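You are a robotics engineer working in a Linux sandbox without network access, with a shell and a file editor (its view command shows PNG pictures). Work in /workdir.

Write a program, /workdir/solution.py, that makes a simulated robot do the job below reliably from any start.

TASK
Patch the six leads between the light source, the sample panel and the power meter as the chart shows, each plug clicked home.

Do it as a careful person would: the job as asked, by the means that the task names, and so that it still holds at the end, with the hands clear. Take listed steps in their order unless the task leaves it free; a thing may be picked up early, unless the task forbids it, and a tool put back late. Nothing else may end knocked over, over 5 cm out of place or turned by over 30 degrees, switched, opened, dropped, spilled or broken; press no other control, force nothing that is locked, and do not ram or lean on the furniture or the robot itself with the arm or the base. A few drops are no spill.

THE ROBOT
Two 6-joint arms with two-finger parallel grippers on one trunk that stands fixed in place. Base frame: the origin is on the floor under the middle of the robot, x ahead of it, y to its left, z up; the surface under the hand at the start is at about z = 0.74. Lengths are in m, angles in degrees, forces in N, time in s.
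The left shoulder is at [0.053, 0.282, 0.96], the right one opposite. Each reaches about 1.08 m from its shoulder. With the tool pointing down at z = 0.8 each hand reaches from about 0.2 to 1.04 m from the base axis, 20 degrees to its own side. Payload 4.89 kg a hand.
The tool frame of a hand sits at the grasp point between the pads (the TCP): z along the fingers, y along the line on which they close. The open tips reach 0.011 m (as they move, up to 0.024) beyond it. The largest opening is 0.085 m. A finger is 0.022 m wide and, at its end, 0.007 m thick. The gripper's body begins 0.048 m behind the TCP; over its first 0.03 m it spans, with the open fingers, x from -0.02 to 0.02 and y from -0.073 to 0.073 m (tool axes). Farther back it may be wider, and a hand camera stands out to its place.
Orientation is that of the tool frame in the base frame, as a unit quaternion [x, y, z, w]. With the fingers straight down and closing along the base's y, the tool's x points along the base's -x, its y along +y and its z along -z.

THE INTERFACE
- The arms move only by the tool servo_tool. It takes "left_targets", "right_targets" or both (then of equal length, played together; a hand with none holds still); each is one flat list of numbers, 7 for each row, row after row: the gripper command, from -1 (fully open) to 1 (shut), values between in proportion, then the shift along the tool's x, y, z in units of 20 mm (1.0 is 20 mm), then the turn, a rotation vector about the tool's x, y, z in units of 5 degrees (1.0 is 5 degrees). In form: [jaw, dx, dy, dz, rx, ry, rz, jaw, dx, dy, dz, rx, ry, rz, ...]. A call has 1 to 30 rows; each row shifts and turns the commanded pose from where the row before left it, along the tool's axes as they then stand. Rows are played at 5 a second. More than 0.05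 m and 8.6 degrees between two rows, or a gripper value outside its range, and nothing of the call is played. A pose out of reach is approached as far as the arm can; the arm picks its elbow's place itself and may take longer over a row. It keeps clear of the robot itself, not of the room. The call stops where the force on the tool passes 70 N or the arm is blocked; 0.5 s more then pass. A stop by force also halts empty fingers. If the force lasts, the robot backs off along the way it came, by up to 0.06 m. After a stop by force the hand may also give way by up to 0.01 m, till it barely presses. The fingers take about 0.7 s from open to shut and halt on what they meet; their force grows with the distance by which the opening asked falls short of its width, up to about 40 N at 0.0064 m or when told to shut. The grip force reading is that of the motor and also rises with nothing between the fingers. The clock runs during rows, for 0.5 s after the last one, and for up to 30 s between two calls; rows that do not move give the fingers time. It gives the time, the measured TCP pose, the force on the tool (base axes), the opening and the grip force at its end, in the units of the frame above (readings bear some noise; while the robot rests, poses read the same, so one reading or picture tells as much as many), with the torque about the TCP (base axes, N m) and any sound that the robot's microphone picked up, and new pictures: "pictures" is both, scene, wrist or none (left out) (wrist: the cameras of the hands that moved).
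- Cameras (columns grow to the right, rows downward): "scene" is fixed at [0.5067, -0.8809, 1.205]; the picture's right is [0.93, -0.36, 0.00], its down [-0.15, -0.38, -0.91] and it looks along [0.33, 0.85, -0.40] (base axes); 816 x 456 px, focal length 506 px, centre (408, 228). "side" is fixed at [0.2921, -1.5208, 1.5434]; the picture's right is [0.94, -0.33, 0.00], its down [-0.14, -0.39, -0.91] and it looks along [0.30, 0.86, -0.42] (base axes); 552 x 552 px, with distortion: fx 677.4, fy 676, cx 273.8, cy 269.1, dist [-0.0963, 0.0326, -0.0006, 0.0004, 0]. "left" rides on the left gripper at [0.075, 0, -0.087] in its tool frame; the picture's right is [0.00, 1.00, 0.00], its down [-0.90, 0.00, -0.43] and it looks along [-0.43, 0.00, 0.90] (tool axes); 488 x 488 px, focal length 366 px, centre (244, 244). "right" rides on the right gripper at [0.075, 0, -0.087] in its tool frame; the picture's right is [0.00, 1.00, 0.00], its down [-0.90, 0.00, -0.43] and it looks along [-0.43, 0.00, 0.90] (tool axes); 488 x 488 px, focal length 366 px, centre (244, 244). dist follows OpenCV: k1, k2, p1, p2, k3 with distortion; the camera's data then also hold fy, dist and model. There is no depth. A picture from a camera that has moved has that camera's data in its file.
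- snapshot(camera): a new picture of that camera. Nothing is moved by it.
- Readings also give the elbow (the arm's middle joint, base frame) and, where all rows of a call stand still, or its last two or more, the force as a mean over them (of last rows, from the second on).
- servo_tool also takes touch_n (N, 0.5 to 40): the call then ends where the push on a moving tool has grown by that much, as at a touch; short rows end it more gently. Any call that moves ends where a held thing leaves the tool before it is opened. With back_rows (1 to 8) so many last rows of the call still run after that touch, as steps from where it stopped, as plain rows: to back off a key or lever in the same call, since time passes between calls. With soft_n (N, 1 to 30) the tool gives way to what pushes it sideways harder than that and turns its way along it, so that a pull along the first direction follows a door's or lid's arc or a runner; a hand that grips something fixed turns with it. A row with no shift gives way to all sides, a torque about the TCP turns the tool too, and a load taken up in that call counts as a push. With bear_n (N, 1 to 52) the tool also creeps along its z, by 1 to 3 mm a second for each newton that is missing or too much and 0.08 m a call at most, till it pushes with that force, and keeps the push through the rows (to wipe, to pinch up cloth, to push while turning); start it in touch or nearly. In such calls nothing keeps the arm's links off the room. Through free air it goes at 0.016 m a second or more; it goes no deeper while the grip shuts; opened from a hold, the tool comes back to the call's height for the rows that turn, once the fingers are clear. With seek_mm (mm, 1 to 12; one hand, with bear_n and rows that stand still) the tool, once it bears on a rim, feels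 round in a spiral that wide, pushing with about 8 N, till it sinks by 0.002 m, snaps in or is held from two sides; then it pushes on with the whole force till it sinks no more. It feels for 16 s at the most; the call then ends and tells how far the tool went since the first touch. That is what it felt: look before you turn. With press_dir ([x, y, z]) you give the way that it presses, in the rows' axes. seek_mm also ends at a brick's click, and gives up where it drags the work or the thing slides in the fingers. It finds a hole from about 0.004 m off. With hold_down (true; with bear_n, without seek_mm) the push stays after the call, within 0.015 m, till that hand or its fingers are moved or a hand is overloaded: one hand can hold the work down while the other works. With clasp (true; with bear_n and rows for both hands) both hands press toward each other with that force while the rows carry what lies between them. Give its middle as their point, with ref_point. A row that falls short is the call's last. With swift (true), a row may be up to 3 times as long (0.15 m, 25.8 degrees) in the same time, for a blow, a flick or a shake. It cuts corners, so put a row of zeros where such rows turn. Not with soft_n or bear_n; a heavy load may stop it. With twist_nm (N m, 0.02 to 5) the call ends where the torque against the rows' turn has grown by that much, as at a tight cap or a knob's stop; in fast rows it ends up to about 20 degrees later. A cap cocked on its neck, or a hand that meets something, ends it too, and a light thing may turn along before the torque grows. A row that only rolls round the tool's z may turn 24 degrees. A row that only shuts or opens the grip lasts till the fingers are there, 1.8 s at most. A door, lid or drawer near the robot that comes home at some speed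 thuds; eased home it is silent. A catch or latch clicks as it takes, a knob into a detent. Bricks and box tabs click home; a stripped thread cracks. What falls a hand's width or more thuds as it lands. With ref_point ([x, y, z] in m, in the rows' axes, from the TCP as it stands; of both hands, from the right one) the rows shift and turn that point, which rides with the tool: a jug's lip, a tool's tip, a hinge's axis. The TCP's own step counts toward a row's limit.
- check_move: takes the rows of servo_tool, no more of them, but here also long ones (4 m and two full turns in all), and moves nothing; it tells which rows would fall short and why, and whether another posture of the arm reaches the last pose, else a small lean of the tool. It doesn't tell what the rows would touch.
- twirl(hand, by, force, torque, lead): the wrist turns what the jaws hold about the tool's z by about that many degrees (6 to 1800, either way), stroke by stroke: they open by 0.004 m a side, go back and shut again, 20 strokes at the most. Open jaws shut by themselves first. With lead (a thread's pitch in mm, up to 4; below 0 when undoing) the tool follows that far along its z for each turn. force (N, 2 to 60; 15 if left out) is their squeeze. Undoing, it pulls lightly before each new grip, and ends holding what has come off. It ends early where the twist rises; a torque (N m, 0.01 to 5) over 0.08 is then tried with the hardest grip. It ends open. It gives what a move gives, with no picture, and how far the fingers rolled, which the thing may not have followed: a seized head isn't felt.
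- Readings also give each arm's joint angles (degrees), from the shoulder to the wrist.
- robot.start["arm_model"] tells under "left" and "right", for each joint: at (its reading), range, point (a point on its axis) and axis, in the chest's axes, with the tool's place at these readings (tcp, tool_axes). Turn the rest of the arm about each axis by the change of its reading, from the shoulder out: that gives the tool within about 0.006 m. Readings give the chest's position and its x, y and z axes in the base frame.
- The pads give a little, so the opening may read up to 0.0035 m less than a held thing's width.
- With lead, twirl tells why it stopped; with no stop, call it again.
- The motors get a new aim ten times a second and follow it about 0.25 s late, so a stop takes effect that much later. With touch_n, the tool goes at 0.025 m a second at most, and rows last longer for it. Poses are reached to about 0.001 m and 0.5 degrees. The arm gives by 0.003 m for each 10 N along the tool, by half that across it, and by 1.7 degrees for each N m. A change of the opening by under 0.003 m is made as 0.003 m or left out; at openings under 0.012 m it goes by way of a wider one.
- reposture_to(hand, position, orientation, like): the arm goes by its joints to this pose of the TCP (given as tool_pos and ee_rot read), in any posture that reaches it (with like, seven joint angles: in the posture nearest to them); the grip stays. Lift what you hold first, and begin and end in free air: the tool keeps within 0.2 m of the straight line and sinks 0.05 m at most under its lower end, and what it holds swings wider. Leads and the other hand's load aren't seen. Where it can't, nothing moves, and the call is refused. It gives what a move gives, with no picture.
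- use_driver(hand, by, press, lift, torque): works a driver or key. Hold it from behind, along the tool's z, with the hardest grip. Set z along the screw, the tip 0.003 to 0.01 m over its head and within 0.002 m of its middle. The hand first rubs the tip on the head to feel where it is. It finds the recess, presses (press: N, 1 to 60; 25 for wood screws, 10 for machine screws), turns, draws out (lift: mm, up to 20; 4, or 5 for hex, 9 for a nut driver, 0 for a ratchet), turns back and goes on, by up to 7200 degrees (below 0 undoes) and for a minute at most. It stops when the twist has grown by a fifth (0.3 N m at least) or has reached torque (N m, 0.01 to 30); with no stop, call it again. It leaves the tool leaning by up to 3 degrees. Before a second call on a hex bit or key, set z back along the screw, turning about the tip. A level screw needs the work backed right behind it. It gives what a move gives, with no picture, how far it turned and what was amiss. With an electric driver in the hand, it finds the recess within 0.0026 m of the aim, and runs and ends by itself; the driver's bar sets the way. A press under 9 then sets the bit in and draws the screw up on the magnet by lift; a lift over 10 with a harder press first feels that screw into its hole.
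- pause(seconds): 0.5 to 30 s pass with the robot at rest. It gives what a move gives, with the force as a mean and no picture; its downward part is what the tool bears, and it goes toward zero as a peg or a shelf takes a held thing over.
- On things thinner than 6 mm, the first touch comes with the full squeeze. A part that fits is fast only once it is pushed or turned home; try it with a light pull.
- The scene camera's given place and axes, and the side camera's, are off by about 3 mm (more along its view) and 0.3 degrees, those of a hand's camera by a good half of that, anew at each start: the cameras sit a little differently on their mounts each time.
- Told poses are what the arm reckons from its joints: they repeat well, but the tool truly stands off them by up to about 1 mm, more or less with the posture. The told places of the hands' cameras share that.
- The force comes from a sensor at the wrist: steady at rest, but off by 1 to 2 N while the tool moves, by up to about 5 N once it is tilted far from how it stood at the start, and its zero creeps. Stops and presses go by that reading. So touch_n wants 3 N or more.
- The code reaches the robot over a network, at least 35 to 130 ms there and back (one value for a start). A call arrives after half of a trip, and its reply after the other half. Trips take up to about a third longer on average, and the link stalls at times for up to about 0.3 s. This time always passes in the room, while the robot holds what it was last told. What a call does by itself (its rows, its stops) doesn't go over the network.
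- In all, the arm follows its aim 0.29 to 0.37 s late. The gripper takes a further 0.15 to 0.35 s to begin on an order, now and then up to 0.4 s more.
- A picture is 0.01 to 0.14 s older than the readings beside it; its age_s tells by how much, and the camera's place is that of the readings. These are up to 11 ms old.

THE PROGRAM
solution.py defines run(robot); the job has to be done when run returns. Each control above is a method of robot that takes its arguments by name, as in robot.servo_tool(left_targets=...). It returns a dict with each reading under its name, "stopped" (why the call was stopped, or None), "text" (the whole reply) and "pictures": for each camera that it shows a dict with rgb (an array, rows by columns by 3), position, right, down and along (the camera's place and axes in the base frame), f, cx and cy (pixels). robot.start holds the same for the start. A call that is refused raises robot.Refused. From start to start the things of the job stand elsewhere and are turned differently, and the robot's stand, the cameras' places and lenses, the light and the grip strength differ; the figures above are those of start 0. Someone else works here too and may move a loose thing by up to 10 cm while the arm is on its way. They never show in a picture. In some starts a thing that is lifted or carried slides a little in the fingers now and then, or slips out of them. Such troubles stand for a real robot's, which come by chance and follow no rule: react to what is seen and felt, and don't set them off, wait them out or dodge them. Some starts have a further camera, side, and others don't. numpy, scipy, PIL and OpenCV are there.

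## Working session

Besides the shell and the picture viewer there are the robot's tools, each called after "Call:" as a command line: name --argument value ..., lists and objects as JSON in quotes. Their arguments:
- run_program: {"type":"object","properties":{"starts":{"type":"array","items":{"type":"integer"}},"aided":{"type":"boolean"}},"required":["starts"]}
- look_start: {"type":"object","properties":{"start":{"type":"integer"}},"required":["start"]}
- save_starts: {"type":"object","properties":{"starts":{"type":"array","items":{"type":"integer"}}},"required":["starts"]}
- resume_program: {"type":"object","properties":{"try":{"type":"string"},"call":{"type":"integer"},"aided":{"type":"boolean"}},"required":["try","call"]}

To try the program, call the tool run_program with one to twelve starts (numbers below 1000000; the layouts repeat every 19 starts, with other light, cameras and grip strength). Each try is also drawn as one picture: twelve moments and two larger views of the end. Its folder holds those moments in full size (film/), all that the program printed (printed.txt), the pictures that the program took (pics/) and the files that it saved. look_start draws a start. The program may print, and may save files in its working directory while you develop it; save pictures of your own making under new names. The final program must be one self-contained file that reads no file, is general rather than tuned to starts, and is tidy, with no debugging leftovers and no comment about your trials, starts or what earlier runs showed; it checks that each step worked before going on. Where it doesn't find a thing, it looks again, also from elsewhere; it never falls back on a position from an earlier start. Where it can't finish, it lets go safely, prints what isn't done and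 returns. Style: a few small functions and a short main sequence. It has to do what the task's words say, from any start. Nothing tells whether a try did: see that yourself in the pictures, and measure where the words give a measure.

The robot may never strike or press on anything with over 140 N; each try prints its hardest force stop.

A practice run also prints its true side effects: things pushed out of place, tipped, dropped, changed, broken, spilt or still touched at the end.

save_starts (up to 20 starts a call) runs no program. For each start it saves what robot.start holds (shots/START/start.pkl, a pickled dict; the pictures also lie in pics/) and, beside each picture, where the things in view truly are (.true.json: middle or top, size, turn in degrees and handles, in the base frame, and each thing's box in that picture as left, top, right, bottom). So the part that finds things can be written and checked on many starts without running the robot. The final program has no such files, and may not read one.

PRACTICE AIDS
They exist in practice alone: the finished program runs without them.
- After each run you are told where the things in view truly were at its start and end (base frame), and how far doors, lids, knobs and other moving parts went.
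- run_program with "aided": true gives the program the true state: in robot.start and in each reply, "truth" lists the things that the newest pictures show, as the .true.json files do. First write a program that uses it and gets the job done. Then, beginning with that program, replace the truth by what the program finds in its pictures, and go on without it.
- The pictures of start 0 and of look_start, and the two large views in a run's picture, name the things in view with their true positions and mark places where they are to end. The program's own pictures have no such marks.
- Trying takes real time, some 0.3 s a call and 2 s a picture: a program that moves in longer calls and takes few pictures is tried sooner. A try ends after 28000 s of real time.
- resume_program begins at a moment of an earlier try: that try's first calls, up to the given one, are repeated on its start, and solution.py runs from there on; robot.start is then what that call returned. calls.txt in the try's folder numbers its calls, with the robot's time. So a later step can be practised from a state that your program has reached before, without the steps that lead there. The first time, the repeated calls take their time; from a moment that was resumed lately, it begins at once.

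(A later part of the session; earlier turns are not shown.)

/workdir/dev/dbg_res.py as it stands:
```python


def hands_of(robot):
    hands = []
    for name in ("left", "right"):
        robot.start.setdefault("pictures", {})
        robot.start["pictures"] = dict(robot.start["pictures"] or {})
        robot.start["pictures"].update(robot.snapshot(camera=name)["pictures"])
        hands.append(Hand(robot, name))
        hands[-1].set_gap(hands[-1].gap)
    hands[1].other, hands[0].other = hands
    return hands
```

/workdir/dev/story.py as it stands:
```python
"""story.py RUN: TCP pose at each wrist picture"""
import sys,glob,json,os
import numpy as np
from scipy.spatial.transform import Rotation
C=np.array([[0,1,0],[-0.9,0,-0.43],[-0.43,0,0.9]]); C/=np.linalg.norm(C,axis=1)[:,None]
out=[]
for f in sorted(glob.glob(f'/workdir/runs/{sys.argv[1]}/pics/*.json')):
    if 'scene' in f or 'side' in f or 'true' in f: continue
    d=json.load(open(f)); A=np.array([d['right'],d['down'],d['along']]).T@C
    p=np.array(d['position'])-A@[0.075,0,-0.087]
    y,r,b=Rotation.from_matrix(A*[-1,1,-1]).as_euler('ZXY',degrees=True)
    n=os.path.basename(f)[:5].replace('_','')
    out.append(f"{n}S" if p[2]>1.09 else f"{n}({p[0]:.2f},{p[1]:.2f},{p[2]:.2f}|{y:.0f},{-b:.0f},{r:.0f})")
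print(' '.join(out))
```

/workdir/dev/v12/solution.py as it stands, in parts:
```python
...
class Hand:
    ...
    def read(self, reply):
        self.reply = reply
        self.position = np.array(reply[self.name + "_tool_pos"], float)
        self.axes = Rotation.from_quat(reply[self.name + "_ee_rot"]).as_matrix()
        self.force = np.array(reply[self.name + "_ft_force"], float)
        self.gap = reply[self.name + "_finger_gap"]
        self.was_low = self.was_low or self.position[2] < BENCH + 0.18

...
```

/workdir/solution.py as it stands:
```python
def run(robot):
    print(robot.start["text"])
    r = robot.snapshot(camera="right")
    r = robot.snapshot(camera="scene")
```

Call:
resume_program --try "043_start369" --call 237 --aided true

```text
start 369: the program ran to its end; ended at 702 s after 2 calls; force stops 1, the hardest at 905 N; side effects: wl yellow lead is still touched; picture: runs/049_start369/film.png
truly, at the start (base frame, m): yellow test lead middle [0.565, 0.04, 0.662]; yellow test plug middle [0.627, -0.098, 0.745], turned -160.0 degrees; yellow test plug middle [0.627, -0.022, 0.746], turned -137.0 degrees; orange test lead middle [0.794, -0.344, 0.742]; orange test plug middle [0.763, -0.158, 0.745], turned 20.0 degrees; orange test plug middle [0.815, -0.208, 0.745], turned 20.0 degrees; purple test lead middle [0.717, 0.11, 0.742]; purple test plug middle [0.795, -0.072, 0.745], turned -153.0 degrees; purple test plug middle [0.794, 0.001, 0.745], turned -153.0 degrees; green test lead middle [0.697, -0.392, 0.742]; green test plug middle [0.71, -0.197, 0.745], turned -25.0 degrees; green test plug middle [0.711, -0.269, 0.745], turned -25.0 degrees; red test lead middle [0.65, 0.191, 0.742]; red test plug middle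 [0.735, 0.01, 0.745], turned -151.0 degrees; red test plug middle [0.731, 0.083, 0.745], turned -151.0 degrees; blue test lead middle [0.648, -0.43, 0.742]
truly, at the end (base frame, m): yellow test lead middle [0.739, 0.02, 0.774]; yellow test plug middle [0.835, -0.079, 0.786], turned -88.0 degrees; yellow test plug middle [0.836, 0.205, 0.786], turned -90.0 degrees; orange test lead middle [0.772, -0.052, 0.751]; orange test plug middle [0.729, -0.153, 0.745], turned 13.0 degrees; orange test plug middle [0.835, 0.161, 0.786], turned -90.0 degrees; purple test lead middle [0.717, 0.053, 0.748]; purple test plug middle [0.803, -0.159, 0.745], turned -165.0 degrees; purple test plug middle [0.836, 0.117, 0.786], turned -90.0 degrees; green test lead middle [0.697, -0.392, 0.742]; green test plug middle [0.71, -0.197, 0.745], turned -25.0 degrees; green test plug middle [0.711, -0.269, 0.745], turned -25.0 degrees; red test lead middle [0.802, 0.162, 0.771]; red test plug middle [0.71, 0.12, 0.746], turned -176.0 degrees; red test plug middle [0.765, 0.267, 0.752], turned 145.0 degrees; blue test lead middle [0.648, -0.43, 0.742]
t: 702.0
left_tool_pos: [0.5803, 0.4199, 1.0291]
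left_ee_rot: [0.001, 1.0, 0.0, 0.002]
left_ft_force: [0.9, 0.1, 0.5]
left_mean force: [0.1, 0.06, 0.17]
left_wrist_torque: [-0.02, 0.04, -0.01]
left_finger_gap: 0.0852
left_finger_force: 0.1
left_joint angles: [-15.0, 3.4, 0.0, 103.3, 107.0, 89.9, -15.1]
left_elbow: [0.086, 0.42, 1.3841]
right_tool_pos: [0.74, -0.0804, 0.8122]
right_ee_rot: [-0.671, 0.74, -0.03, 0.04]
right_ft_force: [0.0, 0.2, 0.4]
right_mean force: [2.53, -1.96, 3.6]
right_wrist_torque: [-0.04, -0.02, 0.02]
right_finger_gap: 0.0103
right_finger_force: 30.8
right_joint angles: [16.8, 44.8, 0.0, 78.9, 129.3, 91.2, -67.6]
right_elbow: [0.3451, -0.327, 1.262]
right joints allow a turn about the tool's z of: [240.0, -100.0]
chest position: [0.0007, -0.0002, 0.96]
chest axes: [[1.0, 0.0001, -0.0008], [-0.0001, 1.0, 0.0001], [0.0008, -0.0001, 1.0]]
stops so far: 1, the hardest at 905 N
stopped in row 1 (right hand): the force on the tool passed its limit at 905 N (the readings are from after the stop); the commanded pose is now the measured one
```

Call:
resume_program --try "043_start369" --call 236 --aided true

```text
start 369: the program ran to its end; ended at 701 s after 2 calls; force stops 0; side effects: wl yellow lead is still touched; picture: runs/050_start369/film.png
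truly, at the start (base frame, m): yellow test lead middle [0.565, 0.04, 0.662]; yellow test plug middle [0.627, -0.098, 0.745], turned -160.0 degrees; yellow test plug middle [0.627, -0.022, 0.746], turned -137.0 degrees; orange test lead middle [0.794, -0.344, 0.742]; orange test plug middle [0.763, -0.158, 0.745], turned 20.0 degrees; orange test plug middle [0.815, -0.208, 0.745], turned 20.0 degrees; purple test lead middle [0.717, 0.11, 0.742]; purple test plug middle [0.795, -0.072, 0.745], turned -153.0 degrees; purple test plug middle [0.794, 0.001, 0.745], turned -153.0 degrees; green test lead middle [0.697, -0.392, 0.742]; green test plug middle [0.71, -0.197, 0.745], turned -25.0 degrees; green test plug middle [0.711, -0.269, 0.745], turned -25.0 degrees; red test lead middle [0.65, 0.191, 0.742]; red test plug middle [0.735, 0.01, 0.745], turned -151.0 degrees; red test plug middle [0.731, 0.083, 0.745], turned -151.0 degrees; blue test lead middle [0.648, -0.43, 0.742]
truly, at the end (base frame, m): yellow test lead middle [0.722, 0.024, 0.759]; yellow test plug middle [0.835, -0.079, 0.786], turned -88.0 degrees; yellow test plug middle [0.836, 0.205, 0.786], turned -90.0 degrees; orange test lead middle [0.754, -0.042, 0.75]; orange test plug middle [0.729, -0.153, 0.745], turned 11.0 degrees; orange test plug middle [0.835, 0.161, 0.786], turned -90.0 degrees; purple test lead middle [0.702, 0.11, 0.747]; purple test plug middle [0.703, -0.101, 0.745], turned 175.0 degrees; purple test plug middle [0.836, 0.117, 0.786], turned -90.0 degrees; green test lead middle [0.697, -0.392, 0.742]; green test plug middle [0.71, -0.197, 0.745], turned -25.0 degrees; green test plug middle [0.711, -0.269, 0.745], turned -25.0 degrees; red test lead middle [0.804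, 0.165, 0.771]; red test plug middle [0.707, 0.132, 0.745], turned 176.0 degrees; red test plug middle [0.765, 0.267, 0.752], turned 145.0 degrees; blue test lead middle [0.648, -0.43, 0.742]
t: 700.8
left_tool_pos: [0.5797, 0.4201, 1.029]
left_ee_rot: [0.001, 1.0, 0.0, 0.002]
left_ft_force: [-0.1, -0.2, 0.2]
left_wrist_torque: [0.02, -0.04, 0.01]
left_finger_gap: 0.0852
left_finger_force: 0.1
left_joint angles: [-15.0, 3.5, 0.0, 103.3, 107.0, 90.0, -15.1]
left_elbow: [0.0872, 0.42, 1.3842]
right_tool_pos: [0.7064, -0.0777, 0.7673]
right_ee_rot: [-0.674, 0.739, -0.001, -0.001]
right_ft_force: [-0.2, -0.1, 1.2]
right_wrist_torque: [0.02, -0.04, 0.0]
right_finger_gap: 0.0139
right_finger_force: 0.1
right_joint angles: [17.4, 46.9, 0.0, 81.0, 127.8, 90.1, -67.4]
right_elbow: [0.3541, -0.321, 1.25]
right joints allow a turn about the tool's z of: [240.0, -100.0]
chest position: [-0.0002, 0.0001, 0.9601]
chest axes: [[1.0, 0.0, 0.0], [0.0, 1.0, 0.0], [0.0, 0.0, 1.0]]
```

```bash
cd /workdir; ls runs/050_start369/pics runs/049_start369/pics; python3 - <<'EOF'
from PIL import Image
import glob
fs=['runs/043_start369/pics/277_right.png']+[sorted(glob.glob(f'runs/{r}_start369/pics/*_right.png'))[-1] for r in ('050','049')]
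print(fs)
im=Image.new('RGB',(488*3,488))
for i,f in enumerate(fs): im.paste(Image.open(f).convert('RGB'),(488*i,0))
im.save('dev/a.png')
c=Image.open(fs[1]).convert('RGB').crop((150,180,340,370)).resize((950,950),Image.LANCZOS); c.save('dev/b.png')
EOF
```

```text
runs/049_start369/pics:
284_right.json
284_right.png
285_scene.json
285_scene.png

runs/050_start369/pics:
283_right.json
283_right.png
284_scene.json
284_scene.png
['runs/043_start369/pics/277_right.png', 'runs/050_start369/pics/283_right.png', 'runs/049_start369/pics/284_right.png']
```

View /workdir/dev/a.png

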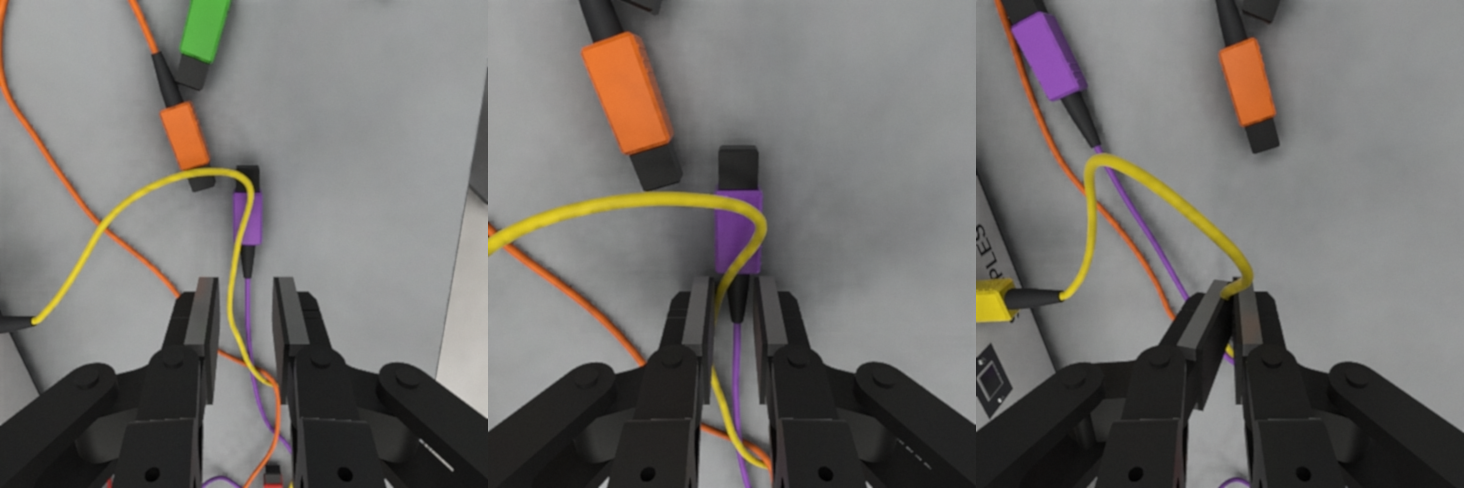

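View /workdir/dev/b.png

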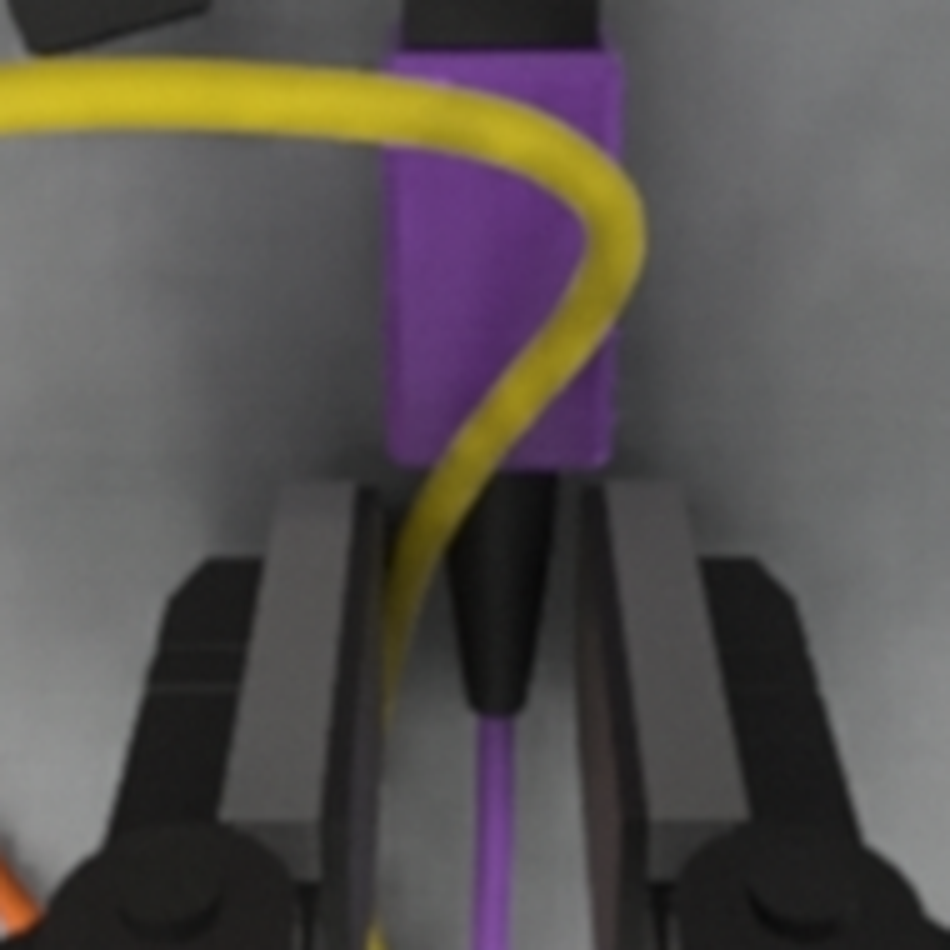

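```bash
cd /workdir; grep -l "passed its limit" runs/*/printed.txt runs/*/log.txt 2>/dev/null; grep -h "passed its limit" runs/*/printed.txt | cut -c1-150; python3 dev/story.py 043_start364 | fold -w 220; cat runs/043_start364/printed.txt
```

```text
runs/012_start17/printed.txt
runs/014_start19/printed.txt
runs/021_start0/printed.txt
runs/025_start136/printed.txt
runs/043_start364/printed.txt
runs/043_start369/printed.txt
runs/049_start369/printed.txt
runs/010_start1/log.txt
runs/011_start1/log.txt
runs/011_start3/log.txt
runs/012_start17/log.txt
runs/013_start12/log.txt
runs/014_start19/log.txt
runs/017_start19/log.txt
runs/017_start41/log.txt
runs/021_start0/log.txt
<run_path>.Interrupted: stopped in row 3 (left hand): the force on the tool passed its limit at 70 N (the readings are from after the stop); the comma
Stopped: stopped in row 8 (right hand): the force on the tool passed its limit at 98 N (the readings are from after the stop); the commanded pose is n
<run_path>.Interrupted: stopped in row 4 (left hand): the force on the tool passed its limit at 108 N (the readings are from after the stop); the comm
Freeing the right hand: stopped in row 10 (right hand): the force on the tool passed its limit at 89 N (the readings are from after the stop); the com
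Freeing the right hand: stopped in row 6 (right hand): the force on the tool passed its limit at 93 N (the readings are from after the stop); the comm
Freeing the right hand: stopped in row 1 (right hand): the force on the tool passed its limit at 70 N (the readings are from after the stop); the comm
Freeing the right hand: stopped in row 1 (right hand): the force on the tool passed its limit at 905 N (the readings are from after the stop); the com
stopped in row 1 (right hand): the force on the tool passed its limit at 905 N (the readings are from after the stop); the commanded pose is now the m
000lS 000rS 002l(0.76,0.26,0.93|-0,35,-0) 003l(0.76,0.11,0.93|0,35,0) 005l(0.76,-0.04,0.93|0,35,0) 008r(0.76,-0.42,0.93|-0,35,-0) 009r(0.76,-0.27,0.93|0,35,0) 010r(0.76,-0.12,0.93|-0,35,-0) 012r(0.72,-0.12,1.00|-0,65,0) 
014rS 017l(0.63,0.04,0.83|-47,10,0) 028l(0.79,0.15,0.83|1,10,0) 037l(0.79,0.15,0.91|0,10,0) 040lS 043r(0.62,-0.04,0.83|-48,10,-0) 054r(0.79,-0.13,0.83|-0,10,-0) 064r(0.79,-0.13,0.91|0,10,0) 068rS 069r(0.79,-0.39,0.84|76,
-0,-15) 081r(0.75,-0.39,0.91|76,0,-15) 084rS 085r(0.76,-0.37,0.84|78,10,-0) 100r(0.72,-0.19,0.91|78,10,0) 102rS 105l(0.66,-0.19,0.84|81,10,0) 115l(0.79,0.11,0.83|1,10,0) 123l(0.79,0.11,0.91|0,13,-0) 126lS 128r(0.79,-0.04
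,0.83|-73,-0,0) 138r(0.75,-0.03,0.91|-74,0,-0) 141rS 142r(0.77,-0.05,0.84|-76,10,-0) 151r(0.79,0.07,0.83|1,11,0) 158r(0.79,0.07,0.91|0,11,0) 161rS 162r(0.77,-0.11,0.83|-74,-0,-0) 170r(0.75,-0.09,0.91|-75,-1,0) 173rS 174r
(0.74,-0.12,0.84|-82,-0,18) 183r(0.75,-0.15,0.91|-81,0,15) 188rS 189r(0.78,-0.11,0.83|-79,0,0) 199r(0.75,-0.10,0.91|-79,-0,-0) 201rS 202r(0.74,-0.12,0.83|-86,-0,-0) 212r(0.76,-0.05,0.91|-86,-0,-0) 214rS 215r(0.77,-0.06,0
.84|-85,9,0) 224r(0.79,-0.21,0.83|0,10,-0) 232r(0.79,-0.22,0.91|-0,10,0) 234rS 235r(0.67,-0.34,0.84|70,10,0) 244r(0.79,-0.37,0.83|-0,10,0) 251r(0.79,-0.37,0.91|-0,10,-0) 253rS 255r(0.66,-0.27,0.84|70,10,0) 263r(0.79,-0.2
6,0.83|-0,10,0) 271r(0.79,-0.26,0.91|-0,11,-0) 273rS 274r(0.72,-0.30,0.84|70,10,-0) 284r(0.75,-0.32,0.91|71,0,0) 289rS 290r(0.73,-0.25,0.83|-48,-1,-0) 296r(0.75,-0.27,0.91|-47,-0,0) 299rS 300r(0.74,-0.01,0.84|-95,10,-0) 
308r(0.79,-0.17,0.83|0,10,0) 315r(0.79,-0.17,0.91|0,10,0) 318rS 319r(0.71,-0.08,0.84|-90,10,0) 330r(0.79,-0.45,0.83|-0,10,0) 337r(0.79,-0.45,0.91|-0,10,0) 339rS 349r(0.75,-0.35,0.91|-37,-0,9) 351rS 352r(0.75,-0.31,0.83|-
37,-0,0) 361r(0.75,-0.33,0.91|-85,-0,0) 364rS 365r(0.75,-0.30,0.84|122,10,-0) 374r(0.79,-0.04,0.83|-0,10,-0) 382r(0.79,-0.04,0.91|-0,10,-0) 384rS 385r(0.71,-0.23,0.84|70,10,-0) 395r(0.79,-0.08,0.83|0,10,-0) 403r(0.79,-0.
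08,0.91|-0,10,0) 405rS 406r(0.72,-0.27,0.83|123,10,-0) 414r(0.79,-0.41,0.83|-0,10,0) 422r(0.79,-0.41,0.91|-0,10,-0) 425l(0.79,0.11,0.90|0,25,0) 428r(0.79,-0.08,0.90|0,25,-0) 429r(0.78,-0.21,0.91|0,25,0) 438r(0.77,-0.26,0
.91|-0,10,0) 439r(0.78,-0.41,0.91|0,25,-0) 442l(0.79,0.11,0.91|0,25,-0) 445r(0.79,-0.08,0.90|-0,25,-0) 446r(0.78,-0.21,0.91|0,25,0) 447r(0.78,-0.41,0.91|-0,25,0)
Freeing the right hand: stopped in row 1 (right hand): the held thing left the tool; the commanded pose is now the measured one
Freeing the right hand: stopped in row 1 (right hand): the force on the tool passed its limit at 70 N (the readings are from after the stop); the commanded pose is now the measured one
All six leads are patched.
```

```bash
cd /workdir; cat dev/story.py dev/lg.sh dev/build.sh dev/final.sh dev/mkres.py; ls dev; ls runs | tr '\n' ' '
```

```text
"""story.py RUN: TCP pose at each wrist picture"""
import sys,glob,json,os
import numpy as np
from scipy.spatial.transform import Rotation
C=np.array([[0,1,0],[-0.9,0,-0.43],[-0.43,0,0.9]]); C/=np.linalg.norm(C,axis=1)[:,None]
out=[]
for f in sorted(glob.glob(f'/workdir/runs/{sys.argv[1]}/pics/*.json')):
    if 'scene' in f or 'side' in f or 'true' in f: continue
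    d=json.load(open(f)); A=np.array([d['right'],d['down'],d['along']]).T@C
    p=np.array(d['position'])-A@[0.075,0,-0.087]
    y,r,b=Rotation.from_matrix(A*[-1,1,-1]).as_euler('ZXY',degrees=True)
    n=os.path.basename(f)[:5].replace('_','')
    out.append(f"{n}S" if p[2]>1.09 else f"{n}({p[0]:.2f},{p[1]:.2f},{p[2]:.2f}|{y:.0f},{-b:.0f},{r:.0f})")
print(' '.join(out))
# usage: lg.sh rundir from to
awk -v a=$2 -v b=$3 '/^  #/{n=substr($1,2)+0} n>=a&&n<=b' runs/$1/log.txt | sed -e 's/stopped in row \([0-9]*\) ([a-z]* hand)/STOP\1/' -e 's/  */ /g' | sed "s,stops so far: [0-9]*\, the hardest at [0-9]* N,," | cut -c1-${4:-230}
cd /workdir && cat dev/p1_core.py dev/p2_plugs.py dev/p3_job.py dev/devlog.py > solution.py && python3 -c "compile(open('solution.py').read(),'s','exec')"
cd /workdir && cat dev/p1_core.py dev/p2_plugs.py dev/p3_job.py | grep -v '#DEV$' > solution.py && python3 -c "compile(open('solution.py').read(),'s','exec')"
"""mkres.py RUN open,ports : a tail that resumes patch_all with the ports and cameras logged in RUN"""
import sys,re
L=open(f'/workdir/runs/{sys.argv[1]}/log.txt').read().split('\n')
cams=[[float(x)/1000 for x in re.findall(r'\[(.*?)\]',l)[-1].split()] for l in L if l.startswith('fingers')][-2:]
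ports=[(m[1],m[3].replace('array','np.array'),m[2]) for l in L if (m:=re.match(r"\s*(A|B|C|X|Y|Z|\d IN|\d OUT) (-?[\d.]+) (\{.*\})",l))]
print(open('/workdir/dev/dbg_res.py').read())
print(f'''
def run(robot):
    hands = hands_of(robot)
    for hand, camera in zip(hands, {cams}):
        hand.camera = np.array(camera)
    ports = [{", ".join(f'Port("{n}", {p}, {y})' for n,p,y in ports)}]
    for p, c in zip(ports, 'yellow orange purple orange green yellow red purple blue blue green red'.split()):
        p.colour = c
        p.filled = p.clicked = p.name.replace(" ", "") not in {sys.argv[2].split(",")}
    patch_all(Station(ports), hands)
    for hand in hands:
        hand.park()
    print([p.name for p in ports if not p.clicked])
''')
a.png
all.py
b.png
build.sh
dbg_pull.py
dbg_res.py
dbg_tail.py
dbg_x.py
devlog.py
ends.py
feeds.py
final.sh
g.py
js.sh
jx.py
jx.sh
lg.sh
lib0.py
m0.png
m1.png
m2.png
m3.png
m4.png
mkres.py
mo.py
mont.py
off.py
p1_core.py
p2_plugs.py
p3_job.py
pic.py
pics.py
sheet.py
sheet2.py
sheet3.py
sheet4.py
sm.py
sn.py
story.py
sub.py
sweeps.py
t1.py
t10.py
t11.py
t12.py
t13.py
t14.py
t15.py
t16.py
t17.py
t18.py
t19.py
t2.py
t20.py
t21.py
t22.py
t23.py
t24.py
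t25.py
t26.py
t27.py
t28.py
t29.py
t3.py
t30.py
t31.py
t32.py
t4.py
t5.py
t6.py
t7.py
t8.py
t9.py
tr.py
truth.py
v1
v10
v11
v12
v2
v3
v4
v5
v6
v7
v8
v9
002_start0 003_start0 004_start0 005_start0 006_start0 007_start0 008_start0 009_start1 009_start13 009_start17 009_start3 009_start4 009_start6 009_start7 009_start9 010_start0 010_start1 010_start3 010_start4 011_start1 011_start3 011_start6 011_start7 012_start12 012_start17 012_start3 012_start6 013_start10 013_start12 013_start17 013_start2 013_start3 013_start5 013_start6 013_start8 014_start11 014_start14 014_start15 014_start16 014_start18 014_start19 014_start20 014_start23 014_start26 014_start31 014_start36 014_start55 015_start19 016_start20 017_start19 017_start20 017_start40 017_start41 017_start42 017_start43 017_start44 017_start46 017_start47 017_start48 017_start50 017_start51 018_start0 019_start0 020_start0 020_start1 020_start4 021_start0 021_start1 021_start4 022_start57 022_start58 022_start59 022_start60 022_start61 022_start62 022_start63 022_start64 022_start65 022_start66 022_start67 022_start68 023_start69 023_start70 023_start71 023_start72 023_start73 023_start74 023_start75 023_start76 023_start77 023_start78 023_start79 023_start80 024_start100 024_start101 024_start102 024_start103 024_start104 024_start105 024_start106 024_start107 024_start108 024_start109 024_start110 024_start111 025_start131 025_start132 025_start133 025_start134 025_start135 025_start136 025_start137 025_start233 025_start236 025_start239 025_start242 025_start244 026_start0 026_start2 027_start136 028_start136 029_start136 030_start136 031_start136 032_start136 033_start152 033_start155 033_start156 033_start157 033_start160 033_start163 033_start171 033_start174 033_start175 033_start179 033_start182 033_start193 034_start152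 035_start152 036_start304 036_start305 036_start306 036_start307 036_start308 036_start309 036_start310 036_start311 036_start312 036_start313 036_start314 036_start315 037_start316 037_start317 037_start318 037_start319 037_start320 037_start321 037_start322 037_start326 037_start327 037_start328 037_start331 037_start334 038_start152 039_start152 040_start152 041_start326 042_start342 042_start343 042_start344 042_start345 042_start346 042_start347 042_start348 042_start349 042_start350 042_start351 042_start352 042_start353 043_start354 043_start355 043_start356 043_start357 043_start358 043_start359 043_start360 043_start361 043_start364 043_start365 043_start369 043_start372 044_start369 045_start369 046_start369 047_start369 048_start369 049_start369 050_start369 
```

```bash
cd /workdir; awk '{printf "%s:%.1f ", $1,$2-p; p=$2} END{print ""}' runs/043_start364/calls.txt | fold -w 220; grep -n "passed its limit" runs/0{10,11,12,13,14,17,21,25}_*/log.txt | cut -c1-260
```

```text
1:2.5 2:2.4 3:1.9 4:2.0 5:3.1 6:2.3 7:1.9 8:1.9 9:1.9 10:2.4 11:1.0 12:4.5 13:3.2 14:1.5 15:1.8 16:0.8 17:1.3 18:3.9 19:8.1 20:1.9 21:1.1 22:3.9 23:1.5 24:0.8 25:1.9 26:2.7 27:3.3 28:1.0 29:15.0 30:1.0 31:5.6 32:3.9 33:1
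.4 34:1.8 35:1.0 36:1.2 37:3.9 38:7.4 39:1.9 40:1.1 41:4.1 42:2.8 43:1.3 44:0.8 45:1.3 46:2.6 47:3.3 48:1.0 49:10.3 50:1.0 51:5.0 52:1.8 53:3.9 54:0.8 55:1.3 56:3.2 57:1.3 58:2.7 59:4.5 60:1.0 61:13.8 62:1.1 63:4.9 64:1.
4 65:1.9 66:0.8 67:1.3 68:4.0 69:9.1 70:3.3 71:1.6 72:1.2 73:2.7 74:5.3 75:1.0 76:9.2 77:1.1 78:4.9 79:5.1 80:1.4 81:1.8 82:0.8 83:1.3 84:3.9 85:13.6 86:2.0 87:1.0 88:4.0 89:1.4 90:0.9 91:1.7 92:2.6 93:3.3 94:1.1 95:13.7
 96:1.0 97:4.6 98:4.9 99:1.4 100:1.8 101:0.8 102:1.3 103:1.7 104:1.8 105:2.6 106:4.4 107:1.1 108:10.6 109:1.0 110:5.0 111:1.5 112:1.7 113:0.9 114:1.2 115:3.9 116:5.5 117:1.9 118:1.1 119:3.9 120:1.5 121:0.9 122:1.6 123:2.
7 124:3.3 125:1.0 126:13.6 127:1.1 128:4.5 129:1.4 130:1.6 131:0.9 132:1.6 133:1.2 134:2.7 135:4.3 136:1.0 137:9.8 138:1.1 139:5.1 140:1.2 141:3.8 142:0.8 143:1.5 144:1.3 145:2.6 146:4.3 147:1.1 148:0.9 149:19.9 150:3.4 
151:1.9 152:4.7 153:1.4 154:1.7 155:0.8 156:1.3 157:2.7 158:1.6 159:2.7 160:4.3 161:1.1 162:9.7 163:1.0 164:4.9 165:1.4 166:1.7 167:0.9 168:1.3 169:3.2 170:1.9 171:2.6 172:4.4 173:1.0 174:10.4 175:1.1 176:4.9 177:1.4 178
:1.8 179:0.8 180:1.3 181:3.9 182:6.6 183:2.0 184:1.0 185:4.0 186:1.4 187:0.9 188:1.5 189:2.6 190:3.4 191:1.0 192:10.6 193:1.0 194:4.5 195:1.4 196:1.7 197:0.9 198:1.4 199:3.9 200:4.6 201:2.0 202:1.0 203:4.0 204:1.4 205:0.
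9 206:1.6 207:2.7 208:3.3 209:1.0 210:13.6 211:1.1 212:4.4 213:1.4 214:1.7 215:0.9 216:1.2 217:3.9 218:5.0 219:1.9 220:1.1 221:3.9 222:1.5 223:0.8 224:1.7 225:2.6 226:3.3 227:1.1 228:11.1 229:1.1 230:4.2 231:1.6 232:1.6 
233:0.9 234:1.9 235:0.9 236:0.9 237:1.3 238:2.6 239:4.6 240:1.0 241:0.9 242:14.1 243:2.7 244:1.0 245:3.4 246:1.5 247:1.5 248:0.9 249:2.6 250:4.2 251:1.1 252:11.0 253:1.0 254:4.8 255:1.4 256:1.8 257:0.8 258:1.3 259:3.9 26
0:7.0 261:1.9 262:1.1 263:3.9 264:1.5 265:0.8 266:1.7 267:2.6 268:3.4 269:1.0 270:10.4 271:1.0 272:4.6 273:1.4 274:1.7 275:0.9 276:1.2 277:1.1 278:2.6 279:3.5 280:13.9 281:2.0 282:1.1 283:3.9 284:1.5 285:0.8 286:1.7 287:
2.7 288:3.2 289:1.1 290:16.2 291:1.0 292:3.6 293:3.9 294:0.9 295:1.2 296:3.3 297:1.4 298:2.7 299:4.4 300:1.1 301:12.7 302:1.1 303:3.3 304:1.5 305:1.7 306:0.9 307:1.2 308:2.1 309:1.2 310:2.7 311:4.3 312:1.1 313:12.0 314:1
.1 315:5.1 316:1.4 317:2.0 318:0.8 319:1.3 320:2.0 321:3.8 322:12.4 323:1.9 324:1.1 325:3.9 326:1.5 327:0.8 328:1.7 329:2.6 330:3.4 331:1.0 332:11.2 333:1.0 334:3.7 335:1.5 336:1.8 337:1.0 338:1.2 339:1.1 340:2.7 341:3.3
 342:4.9 343:2.2 344:1.0 345:3.9 346:1.7 347:0.8 348:1.7 349:2.7 350:3.3 351:1.0 352:10.6 353:1.0 354:5.0 355:1.4 356:1.8 357:0.8 358:1.3 359:3.9 360:6.2 361:1.9 362:1.1 363:3.9 364:1.5 365:0.9 366:1.6 367:2.7 368:3.3 36
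9:1.0 370:0.9 371:12.5 372:2.9 373:1.0 374:16.3 375:3.5 376:1.8 377:2.2 378:1.5 379:1.2 380:3.6 381:1.3 382:2.7 383:3.3 384:1.0 385:1.9 386:1.1 387:12.3 388:3.7 389:1.1 390:16.3 391:3.5 392:1.8 393:2.2 394:1.1 395:12.3 
runs/010_start1/log.txt:215:  #133 t=323.3 r n=5 p=[0.8415 0.0613 0.8064] a=[-1.2  1.  -0.9] f=[-3.6 -1.6  2. ] g=23.9 {'bear_n': 42}  stops so far: 1, the hardest at 96 N | stopped in row 5 (right hand): the force on the tool passed its limit at 96 N (the rea
runs/010_start1/log.txt:222:  #136 t=332.0 r n=9 p=[0.8364 0.0717 0.7977] a=[-0.  19.7 -0.2] f=[-2.7 -0.2 -1.5] g=5.5   stops so far: 2, the hardest at 122 N | stopped in row 9 (right hand): the force on the tool passed its limit at 122 N (the readings are fro
runs/010_start1/log.txt:230:  #141 t=343.6 r n=9 p=[0.8365 0.0702 0.8134] a=[-0.4 19.1 -0.4] f=[-4.9 -0.2  0.3] g=5.3   stops so far: 3, the hardest at 122 N | stopped in row 9 (right hand): the force on the tool passed its limit at 73 N (the readings are from
runs/010_start1/log.txt:239:  #147 t=355.9 r n=1 p=[0.8368 0.0716 0.7946] a=[-0.3 19.8 -0.4] f=[-1.4  0.3 -1.3] g=6.0 {'touch_n': 3}  stops so far: 4, the hardest at 122 N | stopped in row 1 (right hand): the force on the tool passed its limit at 70 N (the rea
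runs/010_start1/log.txt:246:  #151 t=366.9 r n=9 p=[0.8367 0.071  0.814 ] a=[-0.1 19.8 -0.8] f=[-4.1 -0.6  4.3] g=6.0   stops so far: 5, the hardest at 122 N | stopped in row 9 (right hand): the force on the tool passed its limit at 120 N (the readings are fro
runs/010_start1/log.txt:254:  #156 t=378.5 r n=9 p=[0.8367 0.0697 0.8135] a=[-0.2 19.2 -0.4] f=[-4.3 -0.4  0.7] g=6.4   stops so far: 6, the hardest at 122 N | stopped in row 9 (right hand): the force on the tool passed its limit at 90 N (the readings are from
runs/010_start1/log.txt:262:  #161 t=390.3 r n=9 p=[0.8364 0.0731 0.8043] a=[-0.1 19.7 -0.1] f=[-5.3 -3.3 -0.7] g=6.9   stops so far: 7, the hardest at 122 N | stopped in row 9 (right hand): the force on the tool passed its limit at 101 N (the readings are fro
runs/010_start1/log.txt:278:  #171 t=413.8 r n=9 p=[0.8363 0.0741 0.8011] a=[-0.3 19.9 -0.4] f=[-2.8 -0.1  1.4] g=6.4   stops so far: 8, the hardest at 122 N | stopped in row 9 (right hand): the force on the tool passed its limit at 70 N (the readings are from
runs/011_start1/log.txt:131:  #79 t=167.9 l n=6 p=[ 0.7771 -0.0641  0.777 ] a=[-0.1 20.1 -0.1] f=[-0.8  0.   1.6] g=0.0 {'bear_n': 6}  stops so far: 1, the hardest at 70 N | stopped in row 6 (left hand): the force on the tool passed its limit at 70 N (the read
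runs/011_start1/log.txt:375:  #239 t=494.8 r n=6 p=[0.7459 0.0537 0.7775] a=[ 0.2 19.8 -0. ] f=[-0.1  0.2 -0.2] g=0.0 {'bear_n': 6}  stops so far: 2, the hardest at 70 N | stopped in row 6 (right hand): the force on the tool passed its limit at 70 N (the readi
runs/011_start1/log.txt:438:  #284 t=592.3 l n=6 p=[0.767  0.1123 0.7773] a=[-0.2 20.4  0.3] f=[0.1 0.  0.1] g=0.0 {'bear_n': 6}  stops so far: 3, the hardest at 70 N | stopped in row 6 (left hand): the force on the tool passed its limit at 70 N (the readings 
runs/011_start3/log.txt:32:  #14 t=30.4 r n=6 p=[ 0.7848 -0.0463  0.7766] a=[ 0.2 20.2 -0. ] f=[-0.8  1.2 -0.3] g=0.0 {'bear_n': 6}  stops so far: 1, the hardest at 70 N | stopped in row 5 (right hand): the force on the tool passed its limit at 70 N (the readi
runs/012_start17/log.txt:122:  #65 t=143.0 l n=12 p=[0.8783 0.1111 0.8188] a=[0.5 5.8 0.2] f=[-0.6 -0.1 -0.2] g=0.0   stops so far: 1, the hardest at 70 N | stopped in row 3 (left hand): the force on the tool passed its limit at 70 N (the readings are from aft
runs/013_start12/log.txt:384:  #212 t=432.3 l n=16 p=[ 0.7563 -0.067   0.8346] a=[-4.9 12.8 -4.9] f=[  8.6 -30.2  -2.9] g=14.4  PIC stops so far: 1, the hardest at 118 N | stopped in row 10 (left hand): the force on the tool passed its limit at 118 N (the read
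runs/013_start12/log.txt:385:interrupted stopped in row 10 (left hand): the force on the tool passed its limit at 118 N (the readings are from after the stop); the commanded pose is now the measured one
runs/014_start19/log.txt:42:  #19 t=43.8 l n=9 p=[0.8669 0.1486 0.7668] a=[ 79.4   0.4 -24.2] f=[-2.4 -3.2  0.6] g=0.0 {'touch_n': 12}  stops so far: 1, the hardest at 70 N | stopped in row 3 (left hand): the force on the tool passed its limit at 70 N (the rea
runs/014_start19/log.txt:512:  #295 t=754.5 r n=13 p=[ 0.7085 -0.0819  0.9658] a=[43.1  1.8  3.5] f=[ 0.7 -0.2 -2.4] g=84.7  PIC stops so far: 2, the hardest at 98 N | stopped in row 8 (right hand): the force on the tool passed its limit at 98 N (the readings 
runs/017_start19/log.txt:297:  #183 t=495.0 r n=1 p=[ 0.7376 -0.3834  0.7703] a=[-71.4  -0.    0. ] f=[-0.5  0.1  0.4] g=0.0   stops so far: 1, the hardest at 70 N | stopped in row 1 (right hand): the force on the tool passed its limit at 70 N (the readings ar
runs/017_start19/log.txt:298:interrupted stopped in row 1 (right hand): the force on the tool passed its limit at 70 N (the readings are from after the stop); the commanded pose is now the measured one
runs/017_start41/log.txt:330:  #203 t=558.8 r n=1 p=[ 0.7692 -0.1078  0.7701] a=[-70.1  10.2  -0.3] f=[-1.4  1.4 -0.1] g=14.8   stops so far: 1, the hardest at 70 N | stopped in row 1 (right hand): the force on the tool passed its limit at 70 N (the readings a
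runs/017_start41/log.txt:331:interrupted stopped in row 1 (right hand): the force on the tool passed its limit at 70 N (the readings are from after the stop); the commanded pose is now the measured one
runs/021_start0/log.txt:251:  #185 t=486.6 l n=7 p=[0.7751 0.0304 0.9543] a=[-5.2 -1.8 -5.1] f=[  9.8  19.7 -23.6] g=78.0  PIC stops so far: 1, the hardest at 108 N | stopped in row 4 (left hand): the force on the tool passed its limit at 108 N (the readings a
runs/021_start0/log.txt:252:interrupted stopped in row 4 (left hand): the force on the tool passed its limit at 108 N (the readings are from after the stop); the commanded pose is now the measured onegrep: runs/025_*/log.txt: No such file or directory
```

Call:
resume_program --try "043_start364" --call 234

```text
start 364: the program ran to its end; ended at 691 s after 2 calls; force stops 1, the hardest at 70 N; side effects: wl green b is still touched; wl blue lead is still touched; picture: runs/051_start364/film.png
truly, at the start (base frame, m): yellow test lead middle [0.565, 0.093, 0.662]; yellow test plug middle [0.628, -0.044, 0.745], turned -159.0 degrees; yellow test plug middle [0.627, 0.031, 0.746], turned -137.0 degrees; orange test lead middle [0.763, -0.52, 0.742]; orange test plug middle [0.794, -0.325, 0.745], turned -13.0 degrees; orange test plug middle [0.81, -0.396, 0.745], turned -13.0 degrees; purple test lead middle [0.769, 0.085, 0.742]; purple test plug middle [0.772, -0.112, 0.745], turned -165.0 degrees; purple test plug middle [0.786, -0.041, 0.745], turned -165.0 degrees; green test lead middle [0.699, -0.424, 0.742]; green test plug middle [0.712, -0.225, 0.745], turned -19.0 degrees; green test plug middle [0.721, -0.297, 0.745], turned -19.0 degrees; red test lead middle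 [0.724, 0.116, 0.742]; red test plug middle [0.703, -0.082, 0.745], turned 178.0 degrees; red test plug middle [0.737, -0.019, 0.745], turned 178.0 degrees; blue test lead middle [0.607, -0.465, 0.741]
truly, at the end (base frame, m): yellow test lead middle [0.699, 0.026, 0.752]; yellow test plug middle [0.835, -0.128, 0.786], turned -90.0 degrees; yellow test plug middle [0.836, 0.155, 0.786], turned -90.0 degrees; orange test lead middle [0.759, -0.101, 0.75]; orange test plug middle [0.737, -0.259, 0.745], turned 42.0 degrees; orange test plug middle [0.835, 0.111, 0.786], turned -90.0 degrees; purple test lead middle [0.771, -0.007, 0.756]; purple test plug middle [0.835, -0.216, 0.786], turned -90.0 degrees; purple test plug middle [0.836, 0.068, 0.786], turned -90.0 degrees; green test lead middle [0.701, -0.424, 0.742]; green test plug middle [0.712, -0.225, 0.745], turned -19.0 degrees; green test plug middle [0.718, -0.295, 0.746], turned -12.0 degrees; red test lead middle [0.725, 0.116, 0.742]; red test plug middle [0.703, -0.082, 0.745], turned 178.0 degrees; red test plug middle [0.736, -0.019, 0.745], turned 175.0 degrees; blue test lead middle [0.694, -0.376, 0.755]
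t: 690.8
left_tool_pos: [0.582, 0.4206, 1.0303]
left_ee_rot: [0.002, 1.0, -0.001, 0.0]
left_ft_force: [0.6, -0.5, -0.2]
left_mean force: [0.46, -0.73, -0.16]
left_wrist_torque: [0.09, 0.09, -0.01]
left_finger_gap: 0.0848
left_finger_force: 0.1
left_joint angles: [-15.0, 3.9, 0.0, 102.7, 106.5, 89.9, -15.1]
left_elbow: [0.0899, 0.421, 1.3839]
right_tool_pos: [0.7126, -0.3195, 0.772]
right_ee_rot: [-0.582, 0.813, 0.002, 0.001]
right_ft_force: [-1.8, -0.4, 5.7]
right_mean force: [-0.6, -0.23, 3.46]
right_wrist_torque: [0.11, 0.06, -0.01]
right_finger_gap: 0.0013
right_finger_force: 37.8
right_joint angles: [-3.0, 39.1, 0.0, 95.6, 134.7, 89.8, -74.3]
right_elbow: [0.328, -0.427, 1.2899]
right joints allow a turn about the tool's z of: [250.0, -100.0]
chest position: [-0.0001, 0.0002, 0.9599]
chest axes: [[1.0, 0.0, 0.0002], [0.0, 1.0, -0.0001], [-0.0002, 0.0001, 1.0]]
stops so far: 1, the hardest at 70 N
stopped in row 1 (right hand): the force on the tool passed its limit at 70 N (the readings are from after the stop); the commanded pose is now the measured one
```

```bash
cd /workdir; python3 - <<'EOF'
from PIL import Image
import glob
fs=['runs/043_start364/pics/274_right.png']+[sorted(glob.glob(f'runs/{r}_start364/pics/*_right.png'))[-1] for r in ('051',)]
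print(fs)
im=Image.new('RGB',(600*2,600))
for i,f in enumerate(fs): im.paste(Image.open(f).convert('RGB').crop((94,130,394,430)).resize((600,600),Image.LANCZOS),(600*i,0))
im.save('dev/a.png')
EOF
sh dev/lg.sh 017_start19 178 184; sh dev/lg.sh 017_start41 198 204; cat dev/devlog.py dev/dbg_res.py
```

```text
['runs/043_start364/pics/274_right.png', 'runs/051_start364/pics/280_right.png']
 #178 t=485.4 r n=13 p=[ 0.7164 -0.1004 1.111 ] a=[-0.3 -0.3 0.3] f=[-0.2 -0.2 -0.8] g=85.2 PIC 
survey r(0.745,-0.076,-153,0.8) o(0.813,-0.109,66,0.6) y(0.701,0.097,-49,0.7) g(0.745,-0.268,84,0.8) g(0.730,-0.359,109,0.5)
JOB green Y right -0.024 -0.0
 #179 t=489.6 r n=13 p=[ 0.7315 -0.36 0.8342] a=[-70.8 0.5 0.3] f=[-0.6 0.4 -0.9] g=18.7 PIC 
close (0.7302,-0.3603,108.6,0.57,True)
grasp -0.024 -0.0
slide (0.720,-0.419,109)
 #180 t=491.1 r n=3 p=[ 0.7374 -0.3824 0.7839] a=[-71.3 -0.4 0.1] f=[-0.4 -0.1 -1.1] g=13.9 
 #181 t=492.7 r n=1 p=[ 0.7385 -0.383 0.7679] a=[-71.4 -0. -0.2] f=[ 1.5 -0.6 2.2] g=13.9 {'touch_n': 4} STOP1: TOUCH 
touch 4.2
 #182 t=493.8 r n=1 p=[ 0.7378 -0.3835 0.7683] a=[-71.4 0.1 0.1] f=[ 2.1 -0.2 1.2] g=13.9 
 #183 t=495.0 r n=1 p=[ 0.7376 -0.3834 0.7703] a=[-71.4 -0. 0. ] f=[-0.5 0.1 0.4] g=0.0  | STOP1: the force on the tool passed its limit at 70 N (the readings are from after the stop); the commanded pose is now the measured one 
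interrupted STOP1: the force on the tool passed its limit at 70 N (the readings are from after the stop); the commanded pose is now the measured one
 #184 t=496.3 r n=1 p=[ 0.7376 -0.3834 0.7702] a=[-71.4 0.3 0.4] f=[-0.5 0.1 -0.7] g=20.9  
 #198 t=548.8 r n=9 p=[ 0.663 -0.1507 1.1097] a=[ 0.1 0.3 -0.2] f=[ 0.3 -0.2 -0.7] g=85.3 PIC 
survey r(0.737,-0.021,-92,0.8) r(0.703,-0.085,-91,0.5) g(0.713,-0.218,73,0.7) g(0.728,-0.283,98,0.6) p(0.770,-0.113,-70,0.4)
JOB purple C right -0.024 -0.0
 #199 t=552.8 r n=13 p=[ 0.7704 -0.1129 0.834 ] a=[-69.9 -0.1 -0.2] f=[ 0.2 0. -0.2] g=19.1 PIC 
close (0.7712,-0.1127,-70.1,0.72,False)
grasp 0.0 -0.0
 #200 t=554.6 r n=4 p=[ 0.7695 -0.1087 0.7852] a=[-70.4 9.9 0.1] f=[0.3 0.5 0.4] g=19.1 
 #201 t=556.4 r n=1 p=[ 0.7702 -0.1085 0.7688] a=[-70. 9.9 0.2] f=[ 0.3 -0.2 1.8] g=19.7 {'touch_n': 4} STOP1: TOUCH 
touch 3.5
 #202 t=557.4 r n=1 p=[ 0.7691 -0.1085 0.769 ] a=[-70. 10.2 -0.2] f=[0.6 0.5 1. ] g=19.1 
 #203 t=558.8 r n=1 p=[ 0.7692 -0.1078 0.7701] a=[-70.1 10.2 -0.3] f=[-1.4 1.4 -0.1] g=14.8  | STOP1: the force on the tool passed its limit at 70 N (the readings are from after the stop); the commanded pose is now the measured on
interrupted STOP1: the force on the tool passed its limit at 70 N (the readings are from after the stop); the commanded pose is now the measured one
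 #204 t=560.7 r n=1 p=[ 0.7557 -0.1102 0.7767] a=[-69.8 10.9 0.9] f=[ 5.7 -0.3 2.9] g=14.8 {'touch_n': 15}  | STOP1: TOUCH 


np.set_printoptions(precision=4, suppress=True, linewidth=200)
_LOGFILE = open('log.txt', 'w')
def LOGV(*a):
    print(*a, file=_LOGFILE, flush=True)
def LOG(hand, n, options):
    r = hand.reply
    extra = [l for l in r['text'].split('\n') if not l.startswith(('left', 'right', 'chest', 't:'))]
    LOG.calls += 1
    LOGV(f"  #{LOG.calls} t={r['t']} {hand.name[0]} n={n} p={hand.position} a={hand.angles.round(1)} f={hand.force} g={hand.gap*1000:.1f}",
          {k: v for k, v in options.items() if k != 'press_dir'} or '', 'PIC' if r.get('pictures') else '',
          ' | '.join(e.replace('the force on the tool changed by as much as was asked; the commanded pose now lies on the row\'s line, as far along as the tool got','TOUCH')[:260] for e in extra), r.get('heard') or '')
    if r.get('pictures') and r.get('truth'):
        import json; print(json.dumps([LOG.calls, r['truth']], default=lambda a: np.asarray(a).tolist()), file=_TRUTH, flush=True)
LOG.calls = 0
_TRUTH = open('truth.jsonl', 'w')



def hands_of(robot):
    hands = []
    for name in ("left", "right"):
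        robot.start.setdefault("pictures", {})
        robot.start["pictures"] = dict(robot.start["pictures"] or {})
        robot.start["pictures"].update(robot.snapshot(camera=name)["pictures"])
        hands.append(Hand(robot, name))
        hands[-1].set_gap(hands[-1].gap)
    hands[1].other, hands[0].other = hands
    return hands
```

View /workdir/dev/a.png

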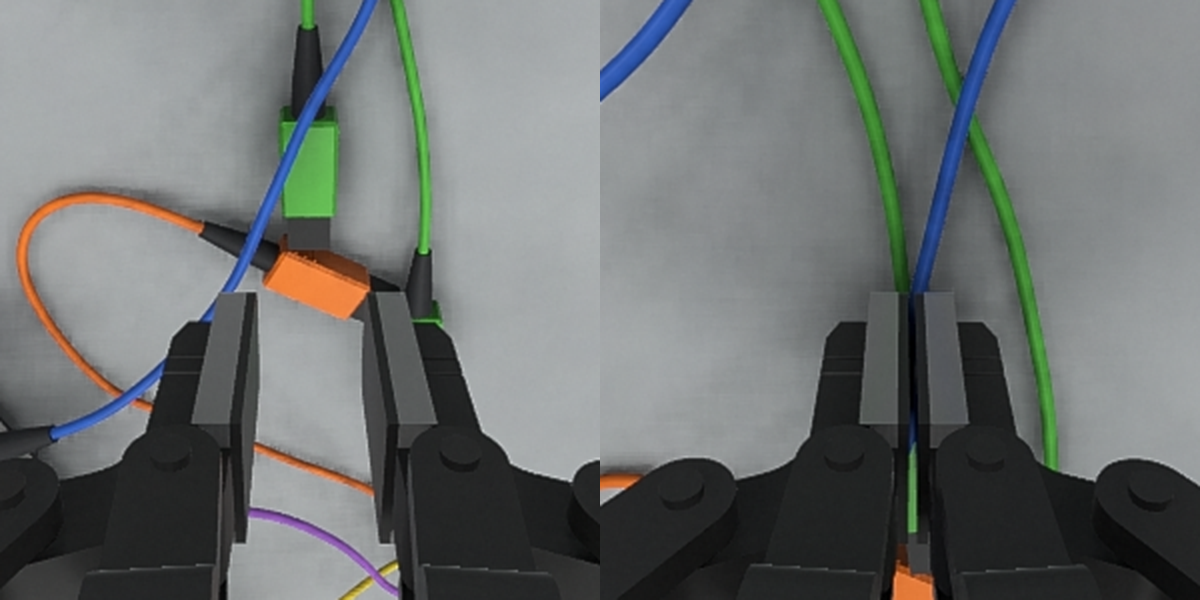

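```bash
cd /workdir; cat > dev/grip_exp.py <<'EOF'
import numpy as np
def show(r):
    extra = [l for l in r['text'].split('\n') if not l.startswith(('left', 'right', 'chest', 't:'))]
    print(r['t'], r['right_tool_pos'], r['right_ft_force'], 'gap', r['right_finger_gap'], r['right_finger_force'], extra)
def jaw(g): return 1-2*g/0.085
def run(robot):
    if SHIFT: show(robot.servo_tool(right_targets=[jaw(0.014), *[s/20 for s in SHIFT], 0,0,0], pictures='none'))
    for gaps in GAPS:
        show(robot.servo_tool(right_targets=[v for g in gaps for v in (jaw(g/1000),0,0,0,0,0,0)], pictures='none', **OPT))
    robot.snapshot(camera='right')
EOF
(cat dev/grip_exp.py; echo "SHIFT=[0.2,0.0,0.0]; GAPS=[[0]]; OPT={}") > solution.py
python3 - <<'EOF'
import re,glob
rows=[]
for f in sorted(glob.glob('/workdir/runs/0[23]*/log.txt')):
    L=open(f).read().split('\n'); kind=None; t=None
    for l in L:
        if l.startswith('JOB'):
            p=l.split(); kind='fish' if 'fish' in l else float(p[-2])
        if l.startswith('grasp'): kind=float(l.split()[1])
        if l.startswith('touch'): t=float(l.split()[1]); rows.append([f.split('/')[3],kind,t,None])
        if l.startswith('gap') and rows: rows[-1][3]=float(l.split()[1])
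import collections
c=collections.defaultdict(list)
for r,k,t,g in rows:
    k='fish' if k=='fish' else 'housing' if k==0 else 'boot' if k==-0.024 else 'nose' if k>0 else 'cable'
    c[k].append((t,g))
print(len({r[0] for r in rows}),'runs')
for k,v in c.items():
    print(k,len(v),'landed>2:',sum(t>2 for t,g in v),'>5.5',sum(t>5.5 for t,g in v))
print('boot',sorted(c['boot'],key=lambda x:x[0]))
print('nose',sorted(c['nose'],key=lambda x:x[0]))
print('housing>2',sorted([x for x in c['housing'] if x[0]>2],key=lambda x:x[0]))
print('cable',sorted(c['cable'],key=lambda x:x[0]))
EOF
```

```text
Traceback (most recent call last):
  File "<stdin>", line 14, in <module>
TypeError: '>' not supported between instances of 'NoneType' and 'int'
```

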